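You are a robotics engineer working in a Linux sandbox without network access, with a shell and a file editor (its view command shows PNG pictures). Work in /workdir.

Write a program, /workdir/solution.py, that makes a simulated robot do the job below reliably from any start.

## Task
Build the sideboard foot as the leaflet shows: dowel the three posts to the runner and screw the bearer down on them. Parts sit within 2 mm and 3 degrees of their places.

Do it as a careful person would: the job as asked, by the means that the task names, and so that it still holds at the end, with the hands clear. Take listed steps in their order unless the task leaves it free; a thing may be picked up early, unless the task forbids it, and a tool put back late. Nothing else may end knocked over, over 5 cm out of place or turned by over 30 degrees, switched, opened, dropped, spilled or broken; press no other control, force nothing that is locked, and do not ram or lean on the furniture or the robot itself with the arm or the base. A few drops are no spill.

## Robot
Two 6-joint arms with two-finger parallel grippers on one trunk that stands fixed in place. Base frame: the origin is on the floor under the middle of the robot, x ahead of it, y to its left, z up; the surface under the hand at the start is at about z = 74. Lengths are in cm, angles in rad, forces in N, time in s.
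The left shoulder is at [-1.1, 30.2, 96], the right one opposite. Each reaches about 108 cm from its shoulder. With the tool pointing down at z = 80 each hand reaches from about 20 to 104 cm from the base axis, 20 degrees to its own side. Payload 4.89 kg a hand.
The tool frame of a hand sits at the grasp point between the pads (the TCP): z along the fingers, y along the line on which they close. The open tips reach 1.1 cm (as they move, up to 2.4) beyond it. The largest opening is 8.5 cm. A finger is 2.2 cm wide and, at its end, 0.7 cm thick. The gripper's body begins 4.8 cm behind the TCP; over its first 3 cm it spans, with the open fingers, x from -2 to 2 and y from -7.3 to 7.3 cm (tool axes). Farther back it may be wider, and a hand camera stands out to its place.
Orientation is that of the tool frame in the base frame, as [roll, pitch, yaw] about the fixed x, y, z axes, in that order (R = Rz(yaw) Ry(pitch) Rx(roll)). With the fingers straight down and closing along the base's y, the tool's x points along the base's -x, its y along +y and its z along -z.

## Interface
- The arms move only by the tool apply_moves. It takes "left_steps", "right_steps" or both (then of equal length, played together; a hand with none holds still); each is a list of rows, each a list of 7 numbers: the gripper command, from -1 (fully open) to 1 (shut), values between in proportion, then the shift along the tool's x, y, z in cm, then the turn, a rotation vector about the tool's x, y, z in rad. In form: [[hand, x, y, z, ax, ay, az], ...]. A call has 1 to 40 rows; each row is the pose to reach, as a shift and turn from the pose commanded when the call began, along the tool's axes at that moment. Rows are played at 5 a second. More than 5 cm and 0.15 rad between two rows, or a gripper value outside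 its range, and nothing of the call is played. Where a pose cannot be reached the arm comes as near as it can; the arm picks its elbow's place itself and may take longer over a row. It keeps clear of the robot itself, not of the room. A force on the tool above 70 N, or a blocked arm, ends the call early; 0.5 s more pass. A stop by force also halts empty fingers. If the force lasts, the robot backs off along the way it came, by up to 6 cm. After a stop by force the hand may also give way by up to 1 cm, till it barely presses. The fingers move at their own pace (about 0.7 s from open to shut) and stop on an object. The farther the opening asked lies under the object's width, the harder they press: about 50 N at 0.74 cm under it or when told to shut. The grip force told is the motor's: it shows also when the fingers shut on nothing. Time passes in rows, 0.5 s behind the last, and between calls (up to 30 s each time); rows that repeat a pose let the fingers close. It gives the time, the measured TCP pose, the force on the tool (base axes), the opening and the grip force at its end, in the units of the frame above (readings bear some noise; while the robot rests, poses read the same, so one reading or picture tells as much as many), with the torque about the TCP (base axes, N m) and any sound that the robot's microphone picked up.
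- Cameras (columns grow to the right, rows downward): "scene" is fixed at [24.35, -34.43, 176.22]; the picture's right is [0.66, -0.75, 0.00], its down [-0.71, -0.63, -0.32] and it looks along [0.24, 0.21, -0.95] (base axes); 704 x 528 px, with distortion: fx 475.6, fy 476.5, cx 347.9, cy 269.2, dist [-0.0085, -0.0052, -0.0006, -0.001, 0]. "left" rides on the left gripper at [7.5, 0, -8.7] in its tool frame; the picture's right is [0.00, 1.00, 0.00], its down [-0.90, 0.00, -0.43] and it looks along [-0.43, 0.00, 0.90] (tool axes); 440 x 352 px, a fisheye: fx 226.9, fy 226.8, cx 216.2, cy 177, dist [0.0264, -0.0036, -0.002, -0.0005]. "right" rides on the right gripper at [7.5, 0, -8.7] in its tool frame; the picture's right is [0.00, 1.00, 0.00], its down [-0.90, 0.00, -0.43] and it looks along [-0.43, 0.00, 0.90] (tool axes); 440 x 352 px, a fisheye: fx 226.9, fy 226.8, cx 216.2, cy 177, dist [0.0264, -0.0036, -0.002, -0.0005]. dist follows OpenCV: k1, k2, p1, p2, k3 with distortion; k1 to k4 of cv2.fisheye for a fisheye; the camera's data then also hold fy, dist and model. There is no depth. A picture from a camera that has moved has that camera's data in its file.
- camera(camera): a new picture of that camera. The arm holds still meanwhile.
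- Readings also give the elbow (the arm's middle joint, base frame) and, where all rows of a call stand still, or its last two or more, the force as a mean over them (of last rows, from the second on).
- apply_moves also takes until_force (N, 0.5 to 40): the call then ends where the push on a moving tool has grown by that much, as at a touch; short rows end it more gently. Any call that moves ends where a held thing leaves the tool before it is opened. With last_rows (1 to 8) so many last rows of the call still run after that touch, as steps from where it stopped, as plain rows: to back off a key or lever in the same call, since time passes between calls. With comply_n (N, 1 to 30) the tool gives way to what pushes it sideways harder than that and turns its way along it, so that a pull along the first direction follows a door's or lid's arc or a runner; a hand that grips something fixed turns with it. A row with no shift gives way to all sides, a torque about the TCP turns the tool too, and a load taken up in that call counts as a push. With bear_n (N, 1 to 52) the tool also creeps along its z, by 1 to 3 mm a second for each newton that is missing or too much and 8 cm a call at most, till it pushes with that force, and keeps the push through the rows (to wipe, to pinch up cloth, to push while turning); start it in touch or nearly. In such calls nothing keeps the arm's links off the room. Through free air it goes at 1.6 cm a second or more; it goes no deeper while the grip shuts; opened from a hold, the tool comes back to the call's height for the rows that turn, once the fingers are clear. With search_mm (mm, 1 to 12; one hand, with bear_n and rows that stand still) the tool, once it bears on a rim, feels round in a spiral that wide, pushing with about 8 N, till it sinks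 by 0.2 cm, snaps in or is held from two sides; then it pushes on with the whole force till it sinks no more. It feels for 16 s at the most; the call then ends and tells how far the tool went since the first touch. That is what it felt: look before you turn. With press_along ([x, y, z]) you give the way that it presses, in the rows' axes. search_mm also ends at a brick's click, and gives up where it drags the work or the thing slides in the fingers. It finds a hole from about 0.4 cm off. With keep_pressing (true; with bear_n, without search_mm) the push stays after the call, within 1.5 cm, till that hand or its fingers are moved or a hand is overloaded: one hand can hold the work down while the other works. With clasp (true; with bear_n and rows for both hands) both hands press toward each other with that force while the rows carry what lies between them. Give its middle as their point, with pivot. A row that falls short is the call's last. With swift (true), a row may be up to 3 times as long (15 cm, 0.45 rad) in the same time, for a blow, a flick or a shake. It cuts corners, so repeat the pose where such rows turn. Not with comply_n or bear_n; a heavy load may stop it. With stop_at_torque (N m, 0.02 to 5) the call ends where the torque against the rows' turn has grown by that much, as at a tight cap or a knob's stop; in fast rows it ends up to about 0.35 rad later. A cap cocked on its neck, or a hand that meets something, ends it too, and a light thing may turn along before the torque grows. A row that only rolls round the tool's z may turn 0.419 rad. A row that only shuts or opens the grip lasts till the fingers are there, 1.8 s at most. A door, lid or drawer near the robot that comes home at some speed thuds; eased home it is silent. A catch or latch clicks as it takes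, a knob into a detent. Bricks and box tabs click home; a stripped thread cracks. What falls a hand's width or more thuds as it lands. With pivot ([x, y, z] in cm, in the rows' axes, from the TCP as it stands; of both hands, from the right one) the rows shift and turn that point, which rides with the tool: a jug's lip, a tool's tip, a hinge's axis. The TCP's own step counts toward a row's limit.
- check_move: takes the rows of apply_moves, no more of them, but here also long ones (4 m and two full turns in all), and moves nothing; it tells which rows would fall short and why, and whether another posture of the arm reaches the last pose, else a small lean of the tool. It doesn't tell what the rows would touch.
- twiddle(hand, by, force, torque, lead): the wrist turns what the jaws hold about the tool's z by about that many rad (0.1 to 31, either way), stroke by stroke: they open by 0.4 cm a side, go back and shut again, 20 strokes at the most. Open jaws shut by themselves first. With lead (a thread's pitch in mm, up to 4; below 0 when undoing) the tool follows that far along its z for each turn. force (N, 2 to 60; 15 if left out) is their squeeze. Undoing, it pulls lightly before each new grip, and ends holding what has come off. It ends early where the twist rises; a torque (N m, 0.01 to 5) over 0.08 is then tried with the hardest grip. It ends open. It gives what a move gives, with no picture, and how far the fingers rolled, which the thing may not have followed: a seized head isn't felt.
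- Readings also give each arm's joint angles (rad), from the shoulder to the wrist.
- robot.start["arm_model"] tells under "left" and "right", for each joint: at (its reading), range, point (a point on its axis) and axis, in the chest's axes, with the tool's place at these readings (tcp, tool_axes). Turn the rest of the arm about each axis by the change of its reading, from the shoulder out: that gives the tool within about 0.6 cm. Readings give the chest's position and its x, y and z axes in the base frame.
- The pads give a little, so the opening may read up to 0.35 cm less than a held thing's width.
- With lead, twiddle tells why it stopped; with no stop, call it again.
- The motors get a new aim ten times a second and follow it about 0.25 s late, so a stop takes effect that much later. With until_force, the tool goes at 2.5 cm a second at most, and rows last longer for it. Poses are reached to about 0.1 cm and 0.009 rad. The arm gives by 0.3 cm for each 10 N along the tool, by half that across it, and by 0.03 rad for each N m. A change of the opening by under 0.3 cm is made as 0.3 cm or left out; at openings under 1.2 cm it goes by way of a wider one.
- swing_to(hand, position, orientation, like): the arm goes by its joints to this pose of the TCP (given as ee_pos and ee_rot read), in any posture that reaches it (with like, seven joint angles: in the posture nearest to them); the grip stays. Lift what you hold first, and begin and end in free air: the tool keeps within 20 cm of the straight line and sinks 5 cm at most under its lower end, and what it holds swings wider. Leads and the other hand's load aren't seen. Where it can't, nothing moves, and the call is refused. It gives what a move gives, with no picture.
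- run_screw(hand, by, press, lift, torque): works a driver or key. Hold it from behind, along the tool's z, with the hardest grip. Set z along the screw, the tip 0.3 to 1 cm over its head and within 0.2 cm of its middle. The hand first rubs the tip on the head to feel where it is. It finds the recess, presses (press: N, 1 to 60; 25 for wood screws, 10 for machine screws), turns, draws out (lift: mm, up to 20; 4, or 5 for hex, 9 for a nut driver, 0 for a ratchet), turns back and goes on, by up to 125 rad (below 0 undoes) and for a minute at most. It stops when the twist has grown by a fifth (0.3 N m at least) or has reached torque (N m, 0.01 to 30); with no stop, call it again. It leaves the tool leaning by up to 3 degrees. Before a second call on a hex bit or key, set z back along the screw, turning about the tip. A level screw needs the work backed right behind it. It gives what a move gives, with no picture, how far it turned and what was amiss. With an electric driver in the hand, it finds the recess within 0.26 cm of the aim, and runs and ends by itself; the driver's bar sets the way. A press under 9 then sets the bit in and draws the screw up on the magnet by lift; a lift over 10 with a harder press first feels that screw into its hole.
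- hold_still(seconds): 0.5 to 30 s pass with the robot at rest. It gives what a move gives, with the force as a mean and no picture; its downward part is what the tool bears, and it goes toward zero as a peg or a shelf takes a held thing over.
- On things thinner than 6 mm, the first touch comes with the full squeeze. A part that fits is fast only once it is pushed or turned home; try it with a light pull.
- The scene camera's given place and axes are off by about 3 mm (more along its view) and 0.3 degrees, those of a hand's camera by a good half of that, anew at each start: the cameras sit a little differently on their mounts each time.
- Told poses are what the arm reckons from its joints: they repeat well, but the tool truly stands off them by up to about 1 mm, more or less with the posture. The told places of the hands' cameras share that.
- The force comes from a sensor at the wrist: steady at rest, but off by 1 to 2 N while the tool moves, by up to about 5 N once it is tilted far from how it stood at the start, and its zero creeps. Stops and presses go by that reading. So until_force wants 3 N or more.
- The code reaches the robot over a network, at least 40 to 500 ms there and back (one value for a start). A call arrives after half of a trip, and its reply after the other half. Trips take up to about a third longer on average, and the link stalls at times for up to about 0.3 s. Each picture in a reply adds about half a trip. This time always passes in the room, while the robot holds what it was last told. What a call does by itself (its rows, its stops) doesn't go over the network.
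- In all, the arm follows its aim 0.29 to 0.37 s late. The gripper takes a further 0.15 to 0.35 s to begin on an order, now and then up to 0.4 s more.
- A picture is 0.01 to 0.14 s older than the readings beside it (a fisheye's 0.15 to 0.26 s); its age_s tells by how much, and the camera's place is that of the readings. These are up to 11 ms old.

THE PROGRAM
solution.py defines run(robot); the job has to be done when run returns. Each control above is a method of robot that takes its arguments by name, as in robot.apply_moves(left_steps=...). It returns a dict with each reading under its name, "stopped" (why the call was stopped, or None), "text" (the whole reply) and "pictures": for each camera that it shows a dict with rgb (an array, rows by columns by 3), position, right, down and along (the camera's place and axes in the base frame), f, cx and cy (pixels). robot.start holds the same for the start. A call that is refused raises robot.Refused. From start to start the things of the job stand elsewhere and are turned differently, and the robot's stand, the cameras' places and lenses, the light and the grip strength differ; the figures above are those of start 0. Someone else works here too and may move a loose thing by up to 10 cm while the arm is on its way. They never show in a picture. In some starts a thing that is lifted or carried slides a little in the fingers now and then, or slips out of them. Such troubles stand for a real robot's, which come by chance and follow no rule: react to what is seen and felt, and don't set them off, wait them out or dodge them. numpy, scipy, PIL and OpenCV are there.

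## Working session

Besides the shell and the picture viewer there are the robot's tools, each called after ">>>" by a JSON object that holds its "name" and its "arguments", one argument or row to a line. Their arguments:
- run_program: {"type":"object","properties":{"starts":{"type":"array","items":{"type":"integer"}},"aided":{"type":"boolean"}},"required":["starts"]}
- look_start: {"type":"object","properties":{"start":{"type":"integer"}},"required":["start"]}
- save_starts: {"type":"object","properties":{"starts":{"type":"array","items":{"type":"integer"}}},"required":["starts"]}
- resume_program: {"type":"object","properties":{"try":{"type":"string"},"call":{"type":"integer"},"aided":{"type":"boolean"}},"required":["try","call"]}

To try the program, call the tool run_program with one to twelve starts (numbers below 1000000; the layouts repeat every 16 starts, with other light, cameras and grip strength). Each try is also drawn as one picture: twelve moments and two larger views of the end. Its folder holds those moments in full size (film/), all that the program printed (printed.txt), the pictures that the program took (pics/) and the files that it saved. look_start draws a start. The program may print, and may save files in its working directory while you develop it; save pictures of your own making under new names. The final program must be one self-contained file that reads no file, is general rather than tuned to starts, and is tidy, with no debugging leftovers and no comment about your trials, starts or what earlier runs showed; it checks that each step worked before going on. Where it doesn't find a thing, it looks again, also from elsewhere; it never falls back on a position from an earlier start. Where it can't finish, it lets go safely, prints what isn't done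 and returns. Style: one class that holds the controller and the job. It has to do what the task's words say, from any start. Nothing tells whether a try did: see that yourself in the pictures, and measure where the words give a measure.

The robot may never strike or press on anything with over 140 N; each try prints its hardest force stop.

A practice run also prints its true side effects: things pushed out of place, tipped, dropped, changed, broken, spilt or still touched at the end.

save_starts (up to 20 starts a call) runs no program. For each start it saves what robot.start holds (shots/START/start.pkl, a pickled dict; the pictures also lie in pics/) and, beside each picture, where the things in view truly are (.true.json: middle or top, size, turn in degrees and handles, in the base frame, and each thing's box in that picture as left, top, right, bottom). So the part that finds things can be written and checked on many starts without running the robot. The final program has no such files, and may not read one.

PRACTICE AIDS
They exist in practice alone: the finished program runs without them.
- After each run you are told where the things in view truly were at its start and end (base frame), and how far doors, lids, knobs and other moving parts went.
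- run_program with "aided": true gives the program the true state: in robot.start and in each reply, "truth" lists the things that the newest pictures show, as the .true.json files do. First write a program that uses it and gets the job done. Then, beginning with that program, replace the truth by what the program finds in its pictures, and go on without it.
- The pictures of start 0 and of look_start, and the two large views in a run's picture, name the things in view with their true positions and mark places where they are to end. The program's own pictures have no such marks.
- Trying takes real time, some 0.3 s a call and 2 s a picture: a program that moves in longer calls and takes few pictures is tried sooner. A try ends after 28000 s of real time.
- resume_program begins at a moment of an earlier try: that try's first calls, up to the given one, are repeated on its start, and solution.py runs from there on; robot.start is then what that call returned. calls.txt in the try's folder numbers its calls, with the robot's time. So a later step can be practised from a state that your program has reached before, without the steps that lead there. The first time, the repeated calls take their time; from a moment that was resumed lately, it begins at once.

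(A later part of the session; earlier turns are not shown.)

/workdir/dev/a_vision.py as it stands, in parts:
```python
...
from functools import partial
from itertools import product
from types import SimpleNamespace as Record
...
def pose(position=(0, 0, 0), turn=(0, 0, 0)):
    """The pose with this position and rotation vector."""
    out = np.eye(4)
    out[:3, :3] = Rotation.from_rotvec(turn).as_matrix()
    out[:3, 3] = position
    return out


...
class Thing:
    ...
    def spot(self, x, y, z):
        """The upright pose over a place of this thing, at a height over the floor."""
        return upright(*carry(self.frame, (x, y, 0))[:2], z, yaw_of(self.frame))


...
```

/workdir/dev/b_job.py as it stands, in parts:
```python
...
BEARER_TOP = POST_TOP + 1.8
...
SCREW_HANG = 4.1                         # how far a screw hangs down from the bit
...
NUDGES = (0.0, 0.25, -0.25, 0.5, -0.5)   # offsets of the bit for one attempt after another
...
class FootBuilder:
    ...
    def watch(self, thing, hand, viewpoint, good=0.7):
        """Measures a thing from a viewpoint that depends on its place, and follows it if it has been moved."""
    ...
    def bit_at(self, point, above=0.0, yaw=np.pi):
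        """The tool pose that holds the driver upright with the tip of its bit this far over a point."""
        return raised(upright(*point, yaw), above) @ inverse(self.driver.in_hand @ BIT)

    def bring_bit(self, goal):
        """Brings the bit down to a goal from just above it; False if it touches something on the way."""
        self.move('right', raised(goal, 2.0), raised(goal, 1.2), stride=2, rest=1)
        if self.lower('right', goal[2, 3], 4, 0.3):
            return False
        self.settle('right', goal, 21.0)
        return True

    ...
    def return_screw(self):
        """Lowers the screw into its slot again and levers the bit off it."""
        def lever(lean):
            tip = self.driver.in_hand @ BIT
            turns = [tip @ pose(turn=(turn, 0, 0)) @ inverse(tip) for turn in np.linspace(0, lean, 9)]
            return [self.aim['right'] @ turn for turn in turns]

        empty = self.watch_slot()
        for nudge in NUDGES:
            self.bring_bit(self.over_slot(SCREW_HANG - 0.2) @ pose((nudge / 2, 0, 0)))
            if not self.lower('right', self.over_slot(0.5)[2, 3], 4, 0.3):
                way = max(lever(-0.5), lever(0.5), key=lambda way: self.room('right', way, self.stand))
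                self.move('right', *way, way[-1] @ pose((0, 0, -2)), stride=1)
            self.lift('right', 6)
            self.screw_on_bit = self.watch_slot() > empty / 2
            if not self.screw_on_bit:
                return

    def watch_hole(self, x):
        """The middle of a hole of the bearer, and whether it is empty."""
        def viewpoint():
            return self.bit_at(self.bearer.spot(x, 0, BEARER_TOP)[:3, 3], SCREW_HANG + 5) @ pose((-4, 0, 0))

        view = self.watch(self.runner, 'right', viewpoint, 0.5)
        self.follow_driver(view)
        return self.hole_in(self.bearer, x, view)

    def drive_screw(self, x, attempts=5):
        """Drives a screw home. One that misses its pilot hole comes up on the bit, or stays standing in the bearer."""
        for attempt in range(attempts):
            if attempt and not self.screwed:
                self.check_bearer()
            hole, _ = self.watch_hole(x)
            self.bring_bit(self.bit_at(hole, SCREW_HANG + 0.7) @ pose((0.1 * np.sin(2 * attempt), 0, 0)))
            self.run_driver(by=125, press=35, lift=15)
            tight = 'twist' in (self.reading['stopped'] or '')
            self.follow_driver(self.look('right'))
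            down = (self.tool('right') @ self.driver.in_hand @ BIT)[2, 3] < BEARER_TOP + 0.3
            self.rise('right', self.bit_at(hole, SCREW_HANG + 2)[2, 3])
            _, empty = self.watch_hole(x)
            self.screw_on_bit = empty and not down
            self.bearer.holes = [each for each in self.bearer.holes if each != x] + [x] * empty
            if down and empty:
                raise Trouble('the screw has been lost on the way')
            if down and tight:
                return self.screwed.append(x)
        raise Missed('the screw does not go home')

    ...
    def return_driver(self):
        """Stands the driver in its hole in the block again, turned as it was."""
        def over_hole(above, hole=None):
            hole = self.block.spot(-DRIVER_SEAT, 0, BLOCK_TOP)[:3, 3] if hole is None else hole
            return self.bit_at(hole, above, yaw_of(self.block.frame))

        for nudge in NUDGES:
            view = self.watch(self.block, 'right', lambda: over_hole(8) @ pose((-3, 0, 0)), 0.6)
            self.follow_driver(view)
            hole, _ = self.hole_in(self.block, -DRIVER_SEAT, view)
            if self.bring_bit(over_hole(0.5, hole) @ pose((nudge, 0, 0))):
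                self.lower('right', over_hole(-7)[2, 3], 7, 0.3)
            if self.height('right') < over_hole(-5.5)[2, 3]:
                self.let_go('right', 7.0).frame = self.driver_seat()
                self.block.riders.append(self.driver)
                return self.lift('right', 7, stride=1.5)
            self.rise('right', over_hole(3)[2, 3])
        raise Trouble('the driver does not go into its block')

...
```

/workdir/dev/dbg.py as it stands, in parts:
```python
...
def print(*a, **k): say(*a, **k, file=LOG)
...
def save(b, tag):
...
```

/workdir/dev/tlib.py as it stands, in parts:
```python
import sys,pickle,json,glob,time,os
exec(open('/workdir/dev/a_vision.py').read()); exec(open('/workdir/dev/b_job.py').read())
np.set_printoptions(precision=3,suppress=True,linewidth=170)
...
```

```bash
cd /workdir; python3 - <<'E'
p='dev/b_job.py'; s=open(p).read()
def rep(a,b):
    global s
    assert s.count(a)==1,a
    s=s.replace(a,b)
rep('''        """The middle of a hole of the bearer, and whether it is empty."""
        def viewpoint():
            return self.bit_at(self.bearer.spot(x, 0, BEARER_TOP)[:3, 3], SCREW_HANG + 5) @ pose((-4, 0, 0))
''','''        """The middle of a hole of the bearer, and whether it is empty.

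        A filled hole is placed by the bearer's edges, so the camera then goes right over them, to hide the runner's.
        """
        def viewpoint():
            back = 4.0 if x in self.bearer.holes else 6.5
            return self.bit_at(self.bearer.spot(x, 0, BEARER_TOP)[:3, 3], SCREW_HANG + 5) @ pose((-back, 0, 0))
''')
rep('''    def drive_screw(self, x, attempts=5):''','''    def drive_screw(self, x, attempts=7):''')
rep('''        for attempt in range(attempts):
            if attempt and not self.screwed:
''','''        nudges = cycle(NUDGES)
        for attempt in range(attempts):
            if attempt and not self.screwed:
''')
rep('''            self.bring_bit(self.bit_at(hole, SCREW_HANG + 0.7) @ pose((0.1 * np.sin(2 * attempt), 0, 0)))
''','''            nudge = 0.1 * np.sin(2 * attempt) if self.screw_on_bit else next(nudges)
            self.bring_bit(self.bit_at(hole, SCREW_HANG + 0.7) @ pose((nudge, 0, 0)))
''')
rep('''        for nudge in NUDGES:
            view = self.watch(self.block,''','''        for nudge, aside in product(NUDGES, (0, 0.2, -0.2)):
            view = self.watch(self.block,''')
rep('''over_hole(0.5, hole) @ pose((nudge, 0, 0))''','''over_hole(0.5, hole) @ pose((nudge, aside, 0))''')
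open(p,'w').write(s)
p='dev/a_vision.py'; s=open(p).read()
rep('from itertools import product','from itertools import cycle, product')
open(p,'w').write(s)
E
cat dev/a_vision.py dev/b_job.py > solution.py; cp solution.py dev/final_064.py; grep -n '.\{121,\}' solution.py; python3 -c "import solution; print(solution.cycle)"; diff dev/final_063.py solution.py
```

```text
<class 'itertools.cycle'>
8c8
< from itertools import product
---
> from itertools import cycle, product
1580c1580,1583
<         """The middle of a hole of the bearer, and whether it is empty."""
---
>         """The middle of a hole of the bearer, and whether it is empty.
> 
>         A filled hole is placed by the bearer's edges, so the camera then goes right over them, to hide the runner's.
>         """
1582c1585,1586
<             return self.bit_at(self.bearer.spot(x, 0, BEARER_TOP)[:3, 3], SCREW_HANG + 5) @ pose((-4, 0, 0))
---
>             back = 4.0 if x in self.bearer.holes else 6.5
>             return self.bit_at(self.bearer.spot(x, 0, BEARER_TOP)[:3, 3], SCREW_HANG + 5) @ pose((-back, 0, 0))
1588c1592
<     def drive_screw(self, x, attempts=5):
---
>     def drive_screw(self, x, attempts=7):
1589a1594
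>         nudges = cycle(NUDGES)
1594c1599,1600
<             self.bring_bit(self.bit_at(hole, SCREW_HANG + 0.7) @ pose((0.1 * np.sin(2 * attempt), 0, 0)))
---
>             nudge = 0.1 * np.sin(2 * attempt) if self.screw_on_bit else next(nudges)
>             self.bring_bit(self.bit_at(hole, SCREW_HANG + 0.7) @ pose((nudge, 0, 0)))
1668c1674
<         for nudge in NUDGES:
---
>         for nudge, aside in product(NUDGES, (0, 0.2, -0.2)):
1672c1678
<             if self.bring_bit(over_hole(0.5, hole) @ pose((nudge, 0, 0))):
---
>             if self.bring_bit(over_hole(0.5, hole) @ pose((nudge, aside, 0))):
```

>>> {"name": "run_program", "arguments": {
  "starts": [213,222,223,224,225,226,227,228,229,230,231,232]
}}

```text
start 213: the program ran to its end; ended at 900 s after 372 calls; force stops 0; side effects: none; picture: runs/064_start213/film.png
truly, at the start (base frame, cm): foot runner middle [49.8, -6.0, 75.3], turned -94.0 degrees; wide post middle [42.8, 24.5, 77.0], turned 179.0 degrees; narrow post middle [56.9, 23.7, 77.0], turned -178.0 degrees; wide post middle [67.6, 11.7, 77.0], turned 158.0 degrees; foot bearer middle [37.3, -2.6, 74.9], turned -79.0 degrees; wooden dowel middle [33.8, -32.1, 77.8], turned -85.0 degrees; wooden dowel middle [34.1, -35.1, 77.8], turned -85.0 degrees; wood screw middle [34.4, -38.1, 76.6], turned -85.0 degrees; wooden dowel middle [34.6, -41.1, 77.8], turned -85.0 degrees; wood screw middle [36.9, -31.9, 76.6], turned -85.0 degrees; wooden dowel middle [37.1, -34.9, 77.8], turned -85.0 degrees; wooden dowel middle [37.3, -37.8, 77.8], turned -85.0 degrees; wood screw middle [37.6, -40.8, 76.6], turned -85.0 degrees; cross screwdriver middle [50.3, -44.4, 84.1], turned -114.0 degrees; electric cross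 screwdriver middle [53.7, -36.7, 89.9], turned -114.0 degrees; way bar (green end pushed in: it drives in; red: o middle [53.3, -36.5, 84.8], slid to 0.5 (shut -0.5, open 0.5)
truly, at the end (base frame, cm): foot runner middle [49.5, -6.5, 75.3], turned -94.0 degrees; wide post middle [48.6, -18.9, 79.6], turned -18.0 degrees; narrow post middle [49.5, -6.5, 79.6], turned 153.0 degrees; wide post middle [50.4, 6.0, 79.6], turned 149.0 degrees; foot bearer middle [49.5, -6.5, 83.5], turned -94.0 degrees; cross screwdriver middle [50.3, -44.4, 84.1], turned -114.0 degrees; electric cross screwdriver middle [53.8, -36.6, 89.9], turned -114.0 degrees; striped model door middle [48.7, 42.5, 79.5], turned -90.0 degrees; striped model door middle [52.2, 42.5, 79.5], turned -90.0 degrees; wide back panel middle [55.7, 42.5, 79.5], turned -90.0 degrees; narrow back panel middle [59.2, 42.5, 79.5], turned -90.0 degrees; way bar (green end pushed in: it drives in; red: o middle [53.3, -36.5, 84.8], slid to 0.5 (shut -0.5, open 0.5); narrow back panel middle [62.7, 42.5, 79.5], turned -90.0 degrees; panel holder middle [57.5, 42.5, 75.5], turned -90.0 degrees; wide back panel middle [66.2, 42.5, 79.5], turned -90.0 degrees; electric cross screwdriver shaft middle [53.7, -36.7, 79.5], turned to -14667.7 degrees (shut 0.0, open 360.0)
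truly, parts that move: way bar (green end pushed in: it drives in; red: o slides from -5 (shut) to 5 (open) mm: 5 at the start, 5 to 5 on the way, 5 at the end; electric cross screwdriver shaft turns from 0 (shut) to 360 (open) degrees: -0 at the start, -14667.7 to -0 on the way, -14667.7 at the end
The foot is built.

start 222: the program ran to its end; ended at 1019 s after 418 calls; force stops 1, the hardest at 70 N; side effects: none; picture: runs/064_start222/film.png
truly, at the start (base frame, cm): foot runner middle [44.9, -7.3, 75.3], turned -87.0 degrees; wide post middle [33.3, 26.1, 77.0], turned 147.0 degrees; narrow post middle [42.2, 17.1, 77.0], turned 136.0 degrees; wide post middle [57.2, 16.0, 77.0], turned 142.0 degrees; foot bearer middle [35.0, -11.4, 74.9], turned -93.0 degrees; wooden dowel middle [28.8, -34.3, 77.8], turned -67.0 degrees; wooden dowel middle [30.0, -37.1, 77.8], turned -67.0 degrees; wood screw middle [31.2, -39.8, 76.6], turned -67.0 degrees; wooden dowel middle [32.4, -42.6, 77.8], turned -67.0 degrees; wood screw middle [31.6, -33.1, 76.6], turned -67.0 degrees; wooden dowel middle [32.7, -35.9, 77.8], turned -67.0 degrees; wooden dowel middle [33.9, -38.6, 77.8], turned -67.0 degrees; wood screw middle [35.2, -41.4, 76.6], turned -67.0 degrees; cross screwdriver middle [55.8, -43.0, 84.1], turned -104.0 degrees; electric cross screwdriver middle [57.7, -34.9, 89.9], turned -104.0 degrees; way bar (green end pushed in: it drives in; red: o middle [57.3, -34.8, 84.8], slid to 0.5 (shut -0.5, open 0.5)
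truly, at the end (base frame, cm): foot runner middle [44.6, -7.6, 75.3], turned -86.0 degrees; wide post middle [45.6, -20.0, 79.6], turned 101.0 degrees; narrow post middle [44.6, -7.6, 79.6], turned 42.0 degrees; wide post middle [43.7, 4.9, 79.6], turned 143.0 degrees; foot bearer middle [44.6, -7.6, 83.5], turned -86.0 degrees; cross screwdriver middle [55.8, -43.0, 84.1], turned -104.0 degrees; electric cross screwdriver middle [57.9, -34.8, 89.9], turned -103.0 degrees; striped model door middle [47.2, 47.5, 79.5], turned -90.0 degrees; wide back panel middle [50.7, 47.5, 79.5], turned -90.0 degrees; striped model door middle [43.7, 47.5, 79.5], turned -90.0 degrees; narrow back panel middle [54.2, 47.5, 79.5], turned -90.0 degrees; narrow back panel middle [57.7, 47.5, 79.5], turned -90.0 degrees; wide back panel middle [61.2, 47.5, 79.5], turned -90.0 degrees; way bar (green end pushed in: it drives in; red: o middle [57.4, -34.7, 84.8], slid to 0.5 (shut -0.5, open 0.5); panel holder middle [52.5, 47.5, 75.5], turned -90.0 degrees; tool block middle [56.8, -39.0, 77.5], turned -104.0 degrees
truly, parts that move: way bar (green end pushed in: it drives in; red: o slides from -5 (shut) to 5 (open) mm: 5 at the start, 5 to 5 on the way, 5 at the end; electric cross screwdriver shaft turns from 0 (shut) to 360 (open) degrees: -0 at the start, -18040 to 0.1 on the way, -18040 at the end
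The foot is built.

start 223: the program ran to its end; ended at 938 s after 380 calls; force stops 1, the hardest at 70 N; side effects: none; picture: runs/064_start223/film.png
truly, at the start (base frame, cm): foot runner middle [50.9, -6.4, 75.3], turned -92.0 degrees; wide post middle [36.6, 23.7, 77.0], turned -170.0 degrees; narrow post middle [53.4, 26.3, 77.0], turned 168.0 degrees; wide post middle [59.9, 17.5, 77.0], turned 153.0 degrees; foot bearer middle [32.3, -4.8, 74.9], turned -108.0 degrees; wooden dowel middle [32.3, -27.3, 77.8], turned -74.0 degrees; wooden dowel middle [33.1, -30.2, 77.8], turned -74.0 degrees; wood screw middle [34.0, -33.1, 76.6], turned -74.0 degrees; wooden dowel middle [34.8, -35.9, 77.8], turned -74.0 degrees; wood screw middle [35.2, -26.4, 76.6], turned -74.0 degrees; wooden dowel middle [36.0, -29.3, 77.8], turned -74.0 degrees; wooden dowel middle [36.9, -32.2, 77.8], turned -74.0 degrees; wood screw middle [37.7, -35.1, 76.6], turned -74.0 degrees; cross screwdriver middle [55.8, -43.3, 84.1], turned -80.0 degrees; electric cross screwdriver middle [54.2, -35.1, 89.9], turned -80.0 degrees; foot leaflet middle [74.1, 7.9, 87.3], turned -89.0 degrees
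truly, at the end (base frame, cm): foot runner middle [51.0, -6.2, 75.3], turned -91.0 degrees; wide post middle [50.7, -18.7, 79.6], turned -94.0 degrees; narrow post middle [51.0, -6.2, 79.6], turned -138.0 degrees; wide post middle [51.3, 6.3, 79.6], turned -96.0 degrees; foot bearer middle [51.0, -6.2, 83.5], turned -91.0 degrees; wood screw middle [35.8, -33.3, 78.2], turned -113.0 degrees; wood screw middle [37.7, -35.1, 76.6], turned -74.0 degrees; cross screwdriver middle [55.8, -43.3, 84.1], turned -80.0 degrees; electric cross screwdriver middle [54.2, -34.9, 89.9], turned -80.0 degrees; narrow back panel middle [54.2, 47.5, 79.5], turned -90.0 degrees; narrow back panel middle [57.7, 47.5, 79.5], turned -90.0 degrees; wide back panel middle [61.2, 47.5, 79.5], turned -90.0 degrees; way bar (green end pushed in: it drives in; red: o middle [53.7, -35.1, 84.8], slid to 0.5 (shut -0.5, open 0.5); panel holder middle [52.5, 47.5, 75.5], turned -90.0 degrees; tool block middle [55.0, -39.3, 77.5], turned -80.0 degrees; screw stand middle [35.0, -31.2, 75.9], turned -74.0 degrees
truly, parts that move: way bar (green end pushed in: it drives in; red: o slides from -5 (shut) to 5 (open) mm: 5 at the start, 5 to 5 on the way, 5 at the end; electric cross screwdriver shaft turns from 0 (shut) to 360 (open) degrees: -0 at the start, -6591.6 to 0.5 on the way, -6591.6 at the end
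Stopped: the screw has been lost on the way. Not done: drive the left screw; drive the middle screw; put the driver back; check the foot.

start 224: the program ran to its end; ended at 923 s after 414 calls; force stops 0; side effects: none; picture: runs/064_start224/film.png
truly, at the start (base frame, cm): foot runner middle [54.1, -9.4, 75.3], turned -82.0 degrees; wide post middle [39.3, 14.7, 77.0], turned -159.0 degrees; narrow post middle [60.5, 13.6, 77.0], turned 122.0 degrees; wide post middle [70.4, 13.9, 77.0], turned -167.0 degrees; foot bearer middle [40.1, -17.4, 74.9], turned -81.0 degrees; wooden dowel middle [45.6, -37.5, 77.8], turned -99.0 degrees; wooden dowel middle [45.2, -40.4, 77.8], turned -99.0 degrees; wood screw middle [44.7, -43.4, 76.6], turned -99.0 degrees; wooden dowel middle [44.1, -46.3, 77.8], turned -99.0 degrees; wooden dowel middle [48.1, -40.9, 77.8], turned -99.0 degrees; wooden dowel middle [47.6, -43.9, 77.8], turned -99.0 degrees; wood screw middle [47.2, -46.8, 76.6], turned -99.0 degrees; cross screwdriver middle [66.6, -34.5, 84.1], turned -115.0 degrees; screw stand middle [46.4, -42.1, 75.9], turned -99.0 degrees; electric cross screwdriver middle [70.0, -26.8, 89.9], turned -115.0 degrees; way bar (green end pushed in: it drives in; red: o middle [69.6, -26.6, 84.8], slid to 0.5 (shut -0.5, open 0.5)
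truly, at the end (base frame, cm): foot runner middle [54.3, -9.1, 75.3], turned -81.0 degrees; wide post middle [52.2, 3.2, 79.6], turned 131.0 degrees; narrow post middle [54.3, -9.1, 79.6], turned 57.0 degrees; wide post middle [56.3, -21.5, 79.6], turned -50.0 degrees; foot bearer middle [54.3, -9.1, 83.5], turned -81.0 degrees; striped model door middle [53.7, 42.5, 79.5], turned -90.0 degrees; striped model door middle [57.2, 42.5, 79.5], turned -90.0 degrees; wide back panel middle [60.7, 42.5, 79.5], turned -90.0 degrees; narrow back panel middle [64.2, 42.5, 79.5], turned -90.0 degrees; cross screwdriver middle [66.6, -34.5, 84.1], turned -115.0 degrees; narrow back panel middle [67.7, 42.5, 79.5], turned -90.0 degrees; panel holder middle [62.5, 42.5, 75.5], turned -90.0 degrees; wide back panel middle [71.2, 42.5, 79.5], turned -90.0 degrees; model drawer middle [60.0, 54.8, 75.9], turned -90.0 degrees; screw stand middle [46.3, -42.1, 75.9], turned -100.0 degrees; bottom board middle [47.0, 60.5, 74.6], turned 90.0 degrees
truly, parts that move: way bar (green end pushed in: it drives in; red: o slides from -5 (shut) to 5 (open) mm: 5 at the start, 5 to 5 on the way, 5 at the end; electric cross screwdriver shaft turns from 0 (shut) to 360 (open) degrees: -0 at the start, -14941 to -0 on the way, -14941 at the end
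The foot is built.

start 225: the program ran to its end; ended at 1012 s after 370 calls; force stops 0; side effects: none; picture: runs/064_start225/film.png
truly, at the start (base frame, cm): foot runner middle [52.6, -7.9, 75.3], turned -74.0 degrees; wide post middle [51.7, 26.5, 77.0], turned 177.0 degrees; narrow post middle [38.1, 18.8, 77.0], turned 166.0 degrees; wide post middle [59.7, 20.8, 77.0], turned -172.0 degrees; foot bearer middle [39.7, -5.2, 74.9], turned -93.0 degrees; wooden dowel middle [34.3, -30.1, 77.8], turned -97.0 degrees; wooden dowel middle [33.9, -33.1, 77.8], turned -97.0 degrees; wood screw middle [33.6, -36.1, 76.6], turned -97.0 degrees; wooden dowel middle [33.2, -39.0, 77.8], turned -97.0 degrees; wood screw middle [37.3, -30.5, 76.6], turned -97.0 degrees; wooden dowel middle [36.9, -33.4, 77.8], turned -97.0 degrees; wooden dowel middle [36.5, -36.4, 77.8], turned -97.0 degrees; wood screw middle [36.2, -39.4, 76.6], turned -97.0 degrees; electric cross screwdriver middle [58.3, -37.5, 89.9], turned -127.0 degrees; cross screwdriver middle [53.3, -44.2, 84.1], turned -127.0 degrees; way bar (green end pushed in: it drives in; red: o middle [57.9, -37.2, 84.8], slid to 0.5 (shut -0.5, open 0.5)
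truly, at the end (base frame, cm): foot runner middle [52.8, -8.0, 75.3], turned -74.0 degrees; wide post middle [56.3, -19.9, 79.6], turned 121.0 degrees; narrow post middle [52.8, -8.0, 79.6], turned 20.0 degrees; wide post middle [49.3, 4.0, 79.6], turned 152.0 degrees; foot bearer middle [52.8, -8.0, 83.5], turned -74.0 degrees; cross screwdriver middle [53.3, -44.2, 84.1], turned -127.0 degrees; electric cross screwdriver middle [58.0, -37.3, 89.9], turned -127.0 degrees; striped model door middle [48.7, 42.5, 79.5], turned -90.0 degrees; striped model door middle [52.2, 42.5, 79.5], turned -90.0 degrees; wide back panel middle [55.7, 42.5, 79.5], turned -90.0 degrees; narrow back panel middle [59.2, 42.5, 79.5], turned -90.0 degrees; way bar (green end pushed in: it drives in; red: o middle [57.7, -37.0, 84.8], slid to 0.5 (shut -0.5, open 0.5); narrow back panel middle [62.7, 42.5, 79.5], turned -90.0 degrees; panel holder middle [57.5, 42.5, 75.5], turned -90.0 degrees; wide back panel middle [66.2, 42.5, 79.5], turned -90.0 degrees; model drawer middle [55.0, 54.8, 75.9], turned -90.0 degrees
truly, parts that move: way bar (green end pushed in: it drives in; red: o slides from -5 (shut) to 5 (open) mm: 5 at the start, 5 to 5 on the way, 5 at the end; electric cross screwdriver shaft turns from 0 (shut) to 360 (open) degrees: -0 at the start, -16117.3 to -0 on the way, -16117.3 at the end
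The foot is built.

start 226: the program ran to its end; ended at 975 s after 361 calls; force stops 1, the hardest at 70 N; side effects: none; picture: runs/064_start226/film.png
truly, at the start (base frame, cm): foot runner middle [54.4, -9.3, 75.3], turned -78.0 degrees; wide post middle [42.5, 16.7, 77.0], turned 173.0 degrees; narrow post middle [36.2, 13.7, 77.0], turned 161.0 degrees; wide post middle [57.2, 14.2, 77.0], turned 144.0 degrees; foot bearer middle [41.0, -8.0, 74.9], turned -79.0 degrees; wooden dowel middle [40.4, -34.2, 77.8], turned -126.0 degrees; wooden dowel middle [38.7, -36.7, 77.8], turned -126.0 degrees; wood screw middle [36.9, -39.1, 76.6], turned -126.0 degrees; wooden dowel middle [35.1, -41.5, 77.8], turned -126.0 degrees; wood screw middle [42.9, -36.0, 76.6], turned -126.0 degrees; wooden dowel middle [41.1, -38.4, 77.8], turned -126.0 degrees; wooden dowel middle [39.3, -40.9, 77.8], turned -126.0 degrees; wood screw middle [37.6, -43.3, 76.6], turned -126.0 degrees; cross screwdriver middle [57.4, -43.4, 84.1], turned -124.0 degrees; electric cross screwdriver middle [62.0, -36.4, 89.9], turned -124.0 degrees; way bar (green end pushed in: it drives in; red: o middle [61.6, -36.2, 84.8], slid to 0.5 (shut -0.5, open 0.5)
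truly, at the end (base frame, cm): foot runner middle [54.2, -9.1, 75.3], turned -78.0 degrees; wide post middle [56.8, -21.3, 79.6], turned -52.0 degrees; narrow post middle [54.2, -9.1, 79.6], turned -6.0 degrees; wide post middle [51.5, 3.1, 79.6], turned -165.0 degrees; foot bearer middle [54.2, -9.1, 83.5], turned -78.0 degrees; cross screwdriver middle [57.4, -43.4, 84.1], turned -124.0 degrees; striped model door middle [48.7, 42.5, 79.5], turned -90.0 degrees; striped model door middle [52.2, 42.5, 79.5], turned -90.0 degrees; electric cross screwdriver middle [62.0, -36.2, 89.9], turned -124.0 degrees; wide back panel middle [55.7, 42.5, 79.5], turned -90.0 degrees; narrow back panel middle [59.2, 42.5, 79.5], turned -90.0 degrees; narrow back panel middle [62.7, 42.5, 79.5], turned -90.0 degrees; way bar (green end pushed in: it drives in; red: o middle [61.6, -36.0, 84.8], slid to 0.5 (shut -0.5, open 0.5); panel holder middle [57.5, 42.5, 75.5], turned -90.0 degrees; wide back panel middle [66.2, 42.5, 79.5], turned -90.0 degrees; model drawer middle [55.0, 54.8, 75.9], turned -90.0 degrees
truly, parts that move: way bar (green end pushed in: it drives in; red: o slides from -5 (shut) to 5 (open) mm: 5 at the start, 5 to 5 on the way, 5 at the end; electric cross screwdriver shaft turns from 0 (shut) to 360 (open) degrees: -0 at the start, -14776.9 to 0.2 on the way, -14776.9 at the end
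The foot is built.

start 227: the program ran to its end; ended at 1007 s after 403 calls; force stops 0; side effects: none; picture: runs/064_start227/film.png
truly, at the start (base frame, cm): foot runner middle [43.1, -3.6, 75.3], turned -92.0 degrees; wide post middle [33.5, 26.8, 77.0], turned 158.0 degrees; narrow post middle [53.1, 19.1, 77.0], turned 120.0 degrees; wide post middle [52.3, 28.2, 77.0], turned 158.0 degrees; foot bearer middle [31.3, -10.3, 74.9], turned -78.0 degrees; wooden dowel middle [32.2, -31.8, 77.8], turned -72.0 degrees; wooden dowel middle [33.2, -34.7, 77.8], turned -72.0 degrees; wood screw middle [34.2, -37.5, 76.6], turned -72.0 degrees; wooden dowel middle [35.1, -40.4, 77.8], turned -72.0 degrees; wood screw middle [35.1, -30.9, 76.6], turned -72.0 degrees; wooden dowel middle [36.0, -33.7, 77.8], turned -72.0 degrees; wooden dowel middle [37.0, -36.6, 77.8], turned -72.0 degrees; wood screw middle [38.0, -39.4, 76.6], turned -72.0 degrees; electric cross screwdriver middle [48.0, -36.9, 89.9], turned -83.0 degrees; cross screwdriver middle [49.2, -45.2, 84.1], turned -83.0 degrees; way bar (green end pushed in: it drives in; red: o middle [47.5, -37.0, 84.8], slid to 0.5 (shut -0.5, open 0.5)
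truly, at the end (base frame, cm): foot runner middle [42.6, -3.7, 75.3], turned -92.0 degrees; wide post middle [43.0, 8.8, 79.6], turned -176.0 degrees; narrow post middle [42.6, -3.7, 79.6], turned -170.0 degrees; wide post middle [42.2, -16.2, 79.6], turned -39.0 degrees; foot bearer middle [42.6, -3.8, 83.5], turned -92.0 degrees; cross screwdriver middle [49.1, -45.2, 84.1], turned -82.0 degrees; electric cross screwdriver middle [47.9, -37.1, 89.9], turned -83.0 degrees; striped model door middle [47.3, 47.5, 79.5], turned -90.0 degrees; wide back panel middle [50.8, 47.5, 79.5], turned -90.0 degrees; striped model door middle [43.8, 47.5, 79.5], turned -90.0 degrees; narrow back panel middle [54.3, 47.5, 79.5], turned -90.0 degrees; narrow back panel middle [57.8, 47.5, 79.5], turned -90.0 degrees; way bar (green end pushed in: it drives in; red: o middle [47.5, -37.1, 84.8], slid to 0.5 (shut -0.5, open 0.5); wide back panel middle [61.3, 47.5, 79.5], turned -90.0 degrees; panel holder middle [52.5, 47.5, 75.5], turned -90.0 degrees; electric cross screwdriver shaft middle [48.0, -36.9, 79.5], turned to -15707.1 degrees (shut 0.0, open 360.0)
truly, parts that move: way bar (green end pushed in: it drives in; red: o slides from -5 (shut) to 5 (open) mm: 5 at the start, 5 to 5 on the way, 5 at the end; electric cross screwdriver shaft turns from 0 (shut) to 360 (open) degrees: -0 at the start, -15707.1 to 0.5 on the way, -15707.1 at the end
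The foot is built.

start 228: the program ran to its end; ended at 918 s after 390 calls; force stops 0; side effects: none; picture: runs/064_start228/film.png
truly, at the start (base frame, cm): foot runner middle [46.2, -6.7, 75.3], turned -103.0 degrees; wide post middle [40.2, 26.0, 77.0], turned 147.0 degrees; narrow post middle [30.0, 14.4, 77.0], turned 133.0 degrees; wide post middle [62.8, 15.2, 77.0], turned 167.0 degrees; foot bearer middle [27.5, -17.3, 74.9], turned -92.0 degrees; wooden dowel middle [39.5, -32.5, 77.8], turned -62.0 degrees; wooden dowel middle [40.9, -35.2, 77.8], turned -62.0 degrees; wood screw middle [42.4, -37.8, 76.6], turned -62.0 degrees; wooden dowel middle [43.7, -40.5, 77.8], turned -62.0 degrees; wood screw middle [42.2, -31.1, 76.6], turned -62.0 degrees; wooden dowel middle [43.6, -33.8, 77.8], turned -62.0 degrees; wooden dowel middle [45.0, -36.4, 77.8], turned -62.0 degrees; wood screw middle [46.4, -39.1, 76.6], turned -62.0 degrees; cross screwdriver middle [61.1, -33.7, 84.1], turned -101.0 degrees; screw stand middle [42.9, -35.8, 75.9], turned -62.0 degrees; electric cross screwdriver middle [62.5, -25.4, 89.9], turned -101.0 degrees
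truly, at the end (base frame, cm): foot runner middle [46.5, -6.4, 75.3], turned -102.0 degrees; wide post middle [43.9, -18.7, 79.6], turned 66.0 degrees; narrow post middle [46.5, -6.4, 79.6], turned 21.0 degrees; wide post middle [49.1, 5.8, 79.6], turned 124.0 degrees; foot bearer middle [46.5, -6.4, 83.5], turned -102.0 degrees; striped model door middle [47.2, 42.5, 79.5], turned -90.0 degrees; wide back panel middle [50.7, 42.5, 79.5], turned -90.0 degrees; striped model door middle [43.7, 42.5, 79.5], turned -90.0 degrees; narrow back panel middle [54.2, 42.5, 79.5], turned -90.0 degrees; narrow back panel middle [57.7, 42.5, 79.5], turned -90.0 degrees; wide back panel middle [61.2, 42.5, 79.5], turned -90.0 degrees; panel holder middle [52.5, 42.5, 75.5], turned -90.0 degrees; cross screwdriver middle [61.1, -33.7, 84.1], turned -100.0 degrees; model drawer middle [50.0, 54.8, 75.9], turned -90.0 degrees; electric cross screwdriver middle [62.9, -25.3, 89.9], turned -101.0 degrees; way bar (green end pushed in: it drives in; red: o middle [62.3, -25.3, 84.9], slid to 0.5 (shut -0.5, open 0.5)
truly, parts that move: way bar (green end pushed in: it drives in; red: o slides from -5 (shut) to 5 (open) mm: 5 at the start, 5 to 5 on the way, 5 at the end; electric cross screwdriver shaft turns from 0 (shut) to 360 (open) degrees: -0 at the start, -15275.4 to -0 on the way, -15275.4 at the end
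The foot is built.

start 229: the program ran to its end; ended at 887 s after 422 calls; force stops 1, the hardest at 70 N; side effects: none; picture: runs/064_start229/film.png
truly, at the start (base frame, cm): foot runner middle [49.8, -6.0, 75.3], turned -94.0 degrees; wide post middle [42.8, 24.5, 77.0], turned 179.0 degrees; narrow post middle [56.9, 23.7, 77.0], turned -178.0 degrees; wide post middle [67.6, 11.7, 77.0], turned 158.0 degrees; foot bearer middle [37.3, -2.6, 74.9], turned -79.0 degrees; wooden dowel middle [33.8, -32.1, 77.8], turned -85.0 degrees; wooden dowel middle [34.1, -35.1, 77.8], turned -85.0 degrees; wood screw middle [34.4, -38.1, 76.6], turned -85.0 degrees; wooden dowel middle [34.6, -41.1, 77.8], turned -85.0 degrees; wood screw middle [36.9, -31.9, 76.6], turned -85.0 degrees; wooden dowel middle [37.1, -34.9, 77.8], turned -85.0 degrees; wooden dowel middle [37.3, -37.8, 77.8], turned -85.0 degrees; wood screw middle [37.6, -40.8, 76.6], turned -85.0 degrees; electric cross screwdriver middle [53.7, -36.7, 89.9], turned -114.0 degrees; cross screwdriver middle [50.3, -44.4, 84.1], turned -114.0 degrees; way bar (green end pushed in: it drives in; red: o middle [53.3, -36.5, 84.8], slid to 0.5 (shut -0.5, open 0.5)
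truly, at the end (base frame, cm): foot runner middle [49.4, -6.1, 75.3], turned -94.0 degrees; wide post middle [48.6, -18.6, 79.6], turned -38.0 degrees; narrow post middle [49.4, -6.1, 79.6], turned 135.0 degrees; wide post middle [50.2, 6.4, 79.6], turned 123.0 degrees; foot bearer middle [49.4, -6.1, 83.5], turned -94.0 degrees; cross screwdriver middle [50.3, -44.4, 84.1], turned -114.0 degrees; electric cross screwdriver middle [53.6, -36.5, 89.9], turned -114.0 degrees; striped model door middle [48.7, 42.5, 79.5], turned -90.0 degrees; striped model door middle [52.2, 42.5, 79.5], turned -90.0 degrees; wide back panel middle [55.7, 42.5, 79.5], turned -90.0 degrees; narrow back panel middle [59.2, 42.5, 79.5], turned -90.0 degrees; way bar (green end pushed in: it drives in; red: o middle [53.2, -36.4, 84.8], slid to 0.5 (shut -0.5, open 0.5); narrow back panel middle [62.7, 42.5, 79.5], turned -90.0 degrees; panel holder middle [57.5, 42.5, 75.5], turned -90.0 degrees; wide back panel middle [66.2, 42.5, 79.5], turned -90.0 degrees; model drawer middle [55.0, 54.8, 75.9], turned -90.0 degrees
truly, parts that move: way bar (green end pushed in: it drives in; red: o slides from -5 (shut) to 5 (open) mm: 5 at the start, 5 to 5 on the way, 5 at the end; electric cross screwdriver shaft turns from 0 (shut) to 360 (open) degrees: -0 at the start, -14639.5 to -0 on the way, -14639.5 at the end
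The foot is built.

start 230: the program ran to its end; ended at 965 s after 358 calls; force stops 0; side effects: none; picture: runs/064_start230/film.png
truly, at the start (base frame, cm): foot runner middle [49.5, -1.3, 75.3], turned -87.0 degrees; wide post middle [30.9, 25.4, 77.0], turned -166.0 degrees; narrow post middle [41.7, 15.8, 77.0], turned 145.0 degrees; wide post middle [56.5, 22.8, 77.0], turned -152.0 degrees; foot bearer middle [29.8, -4.4, 74.9], turned -84.0 degrees; wooden dowel middle [36.8, -28.1, 77.8], turned -121.0 degrees; wooden dowel middle [35.2, -30.7, 77.8], turned -121.0 degrees; wood screw middle [33.7, -33.3, 76.6], turned -121.0 degrees; wooden dowel middle [32.1, -35.8, 77.8], turned -121.0 degrees; wood screw middle [39.4, -29.7, 76.6], turned -121.0 degrees; wooden dowel middle [37.8, -32.2, 77.8], turned -121.0 degrees; wooden dowel middle [36.3, -34.8, 77.8], turned -121.0 degrees; wood screw middle [34.7, -37.4, 76.6], turned -121.0 degrees; cross screwdriver middle [62.0, -35.3, 84.1], turned -81.0 degrees; electric cross screwdriver middle [60.5, -27.0, 89.9], turned -81.0 degrees; foot leaflet middle [76.5, 5.7, 87.3], turned -89.0 degrees
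truly, at the end (base frame, cm): foot runner middle [49.3, -1.5, 75.3], turned -86.0 degrees; wide post middle [50.2, -13.9, 79.6], turned -92.0 degrees; narrow post middle [49.3, -1.5, 79.6], turned 78.0 degrees; wide post middle [48.4, 11.0, 79.6], turned 180.0 degrees; foot bearer middle [49.3, -1.4, 83.5], turned -86.0 degrees; striped model door middle [47.2, 47.5, 79.5], turned -90.0 degrees; wide back panel middle [50.7, 47.5, 79.5], turned -90.0 degrees; striped model door middle [43.7, 47.5, 79.5], turned -90.0 degrees; narrow back panel middle [54.2, 47.5, 79.5], turned -90.0 degrees; narrow back panel middle [57.7, 47.5, 79.5], turned -90.0 degrees; wide back panel middle [61.2, 47.5, 79.5], turned -90.0 degrees; cross screwdriver middle [62.0, -35.3, 84.1], turned -81.0 degrees; panel holder middle [52.5, 47.5, 75.5], turned -90.0 degrees; electric cross screwdriver middle [60.5, -27.0, 89.9], turned -81.0 degrees; model drawer middle [50.0, 59.8, 75.9], turned -90.0 degrees; way bar (green end pushed in: it drives in; red: o middle [60.1, -27.0, 84.8], slid to 0.5 (shut -0.5, open 0.5)
truly, parts that move: way bar (green end pushed in: it drives in; red: o slides from -5 (shut) to 5 (open) mm: 5 at the start, 5 to 5 on the way, 5 at the end; electric cross screwdriver shaft turns from 0 (shut) to 360 (open) degrees: -0 at the start, -15014.3 to -0 on the way, -15014.3 at the end
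The foot is built.

start 231: the program ran to its end; ended at 895 s after 375 calls; force stops 0; side effects: none; picture: runs/064_start231/film.png
truly, at the start (base frame, cm): foot runner middle [47.6, -8.2, 75.3], turned -75.0 degrees; wide post middle [34.4, 21.4, 77.0], turned -168.0 degrees; narrow post middle [43.9, 14.4, 77.0], turned 174.0 degrees; wide post middle [50.7, 24.5, 77.0], turned 170.0 degrees; foot bearer middle [33.5, -1.7, 74.9], turned -83.0 degrees; wooden dowel middle [32.5, -25.8, 77.8], turned -97.0 degrees; wooden dowel middle [32.2, -28.8, 77.8], turned -97.0 degrees; wood screw middle [31.9, -31.8, 76.6], turned -97.0 degrees; wooden dowel middle [31.5, -34.7, 77.8], turned -97.0 degrees; wood screw middle [35.5, -26.2, 76.6], turned -97.0 degrees; wooden dowel middle [35.2, -29.1, 77.8], turned -97.0 degrees; wooden dowel middle [34.8, -32.1, 77.8], turned -97.0 degrees; wood screw middle [34.5, -35.1, 76.6], turned -97.0 degrees; electric cross screwdriver middle [44.5, -34.6, 89.9], turned -73.0 degrees; cross screwdriver middle [47.1, -42.6, 84.1], turned -73.0 degrees; foot leaflet middle [70.2, 0.6, 87.3], turned -89.0 degrees
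truly, at the end (base frame, cm): foot runner middle [47.6, -8.3, 75.3], turned -74.0 degrees; wide post middle [44.3, 3.8, 79.6], turned 175.0 degrees; narrow post middle [47.6, -8.3, 79.6], turned 101.0 degrees; wide post middle [51.0, -20.3, 79.6], turned -60.0 degrees; foot bearer middle [47.6, -8.2, 83.5], turned -74.0 degrees; cross screwdriver middle [47.1, -42.6, 84.1], turned -73.0 degrees; striped model door middle [47.2, 47.5, 79.5], turned -90.0 degrees; wide back panel middle [50.7, 47.5, 79.5], turned -90.0 degrees; electric cross screwdriver middle [44.5, -34.4, 89.9], turned -73.0 degrees; striped model door middle [43.7, 47.5, 79.5], turned -90.0 degrees; narrow back panel middle [54.2, 47.5, 79.5], turned -90.0 degrees; narrow back panel middle [57.7, 47.5, 79.5], turned -90.0 degrees; wide back panel middle [61.2, 47.5, 79.5], turned -90.0 degrees; panel holder middle [52.5, 47.5, 75.5], turned -90.0 degrees; way bar (green end pushed in: it drives in; red: o middle [44.1, -34.7, 84.8], slid to 0.5 (shut -0.5, open 0.5); model drawer middle [50.0, 59.8, 75.9], turned -90.0 degrees
truly, parts that move: way bar (green end pushed in: it drives in; red: o slides from -5 (shut) to 5 (open) mm: 5 at the start, 5 to 5 on the way, 5 at the end; electric cross screwdriver shaft turns from 0 (shut) to 360 (open) degrees: -0 at the start, -14630.1 to -0 on the way, -14630.1 at the end
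The foot is built.

start 232: the program ran to its end; ended at 860 s after 382 calls; force stops 1, the hardest at 70 N; side effects: none; picture: runs/064_start232/film.png
truly, at the start (base frame, cm): foot runner middle [47.9, -4.4, 75.3], turned -89.0 degrees; wide post middle [32.7, 19.2, 77.0], turned -172.0 degrees; narrow post middle [47.1, 21.4, 77.0], turned 156.0 degrees; wide post middle [39.6, 17.6, 77.0], turned 169.0 degrees; foot bearer middle [31.6, -5.7, 74.9], turned -86.0 degrees; wooden dowel middle [37.3, -31.3, 77.8], turned -82.0 degrees; wooden dowel middle [37.7, -34.3, 77.8], turned -82.0 degrees; wood screw middle [38.1, -37.3, 76.6], turned -82.0 degrees; wooden dowel middle [38.5, -40.2, 77.8], turned -82.0 degrees; wood screw middle [40.3, -30.9, 76.6], turned -82.0 degrees; wooden dowel middle [40.7, -33.9, 77.8], turned -82.0 degrees; wooden dowel middle [41.1, -36.8, 77.8], turned -82.0 degrees; wood screw middle [41.5, -39.8, 76.6], turned -82.0 degrees; electric cross screwdriver middle [57.7, -19.9, 89.9], turned -76.0 degrees; foot leaflet middle [78.6, 1.4, 87.3], turned -84.0 degrees; way bar (green end pushed in: it drives in; red: o middle [57.3, -20.1, 84.8], slid to 0.5 (shut -0.5, open 0.5)
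truly, at the end (base frame, cm): foot runner middle [47.7, -4.4, 75.3], turned -89.0 degrees; wide post middle [48.0, -16.9, 79.6], turned 111.0 degrees; narrow post middle [47.7, -4.4, 79.6], turned -1.0 degrees; wide post middle [47.4, 8.1, 79.6], turned 135.0 degrees; foot bearer middle [47.7, -4.4, 83.5], turned -89.0 degrees; striped model door middle [47.2, 47.5, 79.5], turned -90.0 degrees; wide back panel middle [50.7, 47.5, 79.5], turned -90.0 degrees; striped model door middle [43.7, 47.5, 79.5], turned -90.0 degrees; narrow back panel middle [54.2, 47.5, 79.5], turned -90.0 degrees; narrow back panel middle [57.7, 47.5, 79.5], turned -90.0 degrees; wide back panel middle [61.2, 47.5, 79.5], turned -90.0 degrees; panel holder middle [52.5, 47.5, 75.5], turned -90.0 degrees; cross screwdriver middle [59.9, -28.0, 84.1], turned -76.0 degrees; model drawer middle [50.0, 59.8, 75.9], turned -90.0 degrees; electric cross screwdriver middle [57.7, -19.9, 89.9], turned -75.0 degrees; screw stand middle [39.4, -35.6, 75.9], turned -83.0 degrees
truly, parts that move: way bar (green end pushed in: it drives in; red: o slides from -5 (shut) to 5 (open) mm: 5 at the start, 5 to 5 on the way, 5 at the end; electric cross screwdriver shaft turns from 0 (shut) to 360 (open) degrees: -0 at the start, -14711.9 to 0.4 on the way, -14711.9 at the end
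The foot is built.
```

```bash
cd /workdir; cmp solution.py dev/final_064.py && cmp solution.py runs/064_start232/solution.py && echo same; tail -62 runs/064_start223/calls.txt | grep -v apply_moves | tr '\n' ';'; echo; cat runs/064_*/printed.txt | sort | uniq -c; python3 - <<'E'
from PIL import Image, ImageDraw
import glob,os
fs=sorted(glob.glob('runs/064_start223/pics/*_right.png'))[-8:]
W=Image.new('RGB',(500*4,500*2))
for i,f in enumerate(fs):
    m=Image.open(f).convert('RGB').crop((131,10,301,180)).resize((500,500),Image.BICUBIC); ImageDraw.Draw(m).text((2,2),os.path.basename(f)[:3],fill=(255,0,0))
    W.paste(m,((i%4)*500,(i//4)*500))
W.save('dev/d223.png')
ds=sorted(glob.glob('runs/064_*'))
W=Image.new('RGB',(520*4,416*3))
for i,d in enumerate(ds):
    f=sorted(glob.glob(d+'/pics/*_left.png'))[-1]
    m=Image.open(f).convert('RGB').resize((520,416),Image.LANCZOS); ImageDraw.Draw(m).text((2,2),d[-3:],fill=(255,255,0))
    W.paste(m,((i%4)*520,(i//4)*416))
W.save('dev/ends064.png')
W=Image.new('RGB',(660*3,270*4))
for i,d in enumerate(ds):
    L=[l.split() for l in open(d+'/calls.txt') if l[0].isdigit()]
    last=max(k for k,l in enumerate(L) if l[-1]=='run_screw')
    after=sum(l[-1]=='camera' for l in L[last:])
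    f=sorted(glob.glob(d+'/pics/*_[lr]*.png'))[-after+1]
    m=Image.open(f).convert('RGB').crop((106,55,326,145)).resize((660,270),Image.BICUBIC); ImageDraw.Draw(m).text((2,2),d[-3:],fill=(255,0,0))
    W.paste(m,((i%3)*660,(i//3)*270))
W.save('dev/tops064.png')
E
```

```text
same
321 635.8 s run_screw;325 642.9 s camera;327 646.1 s camera;330 685.9 s run_screw;331 686.0 s camera;334 690.0 s camera;337 697.6 s camera;339 701.0 s camera;341 705.0 s camera;344 711.9 s camera;348 747.0 s run_screw;352 752.4 s camera;357 867.8 s run_screw;361 874.8 s camera;363 879.2 s camera;367 910.0 s run_screw;368 910.2 s camera;371 914.0 s camera;373 918.7 s camera;
      1 Stopped: the screw has been lost on the way. Not done: drive the left screw; drive the middle screw; put the driver back; check the foot.
     11 The foot is built.
```

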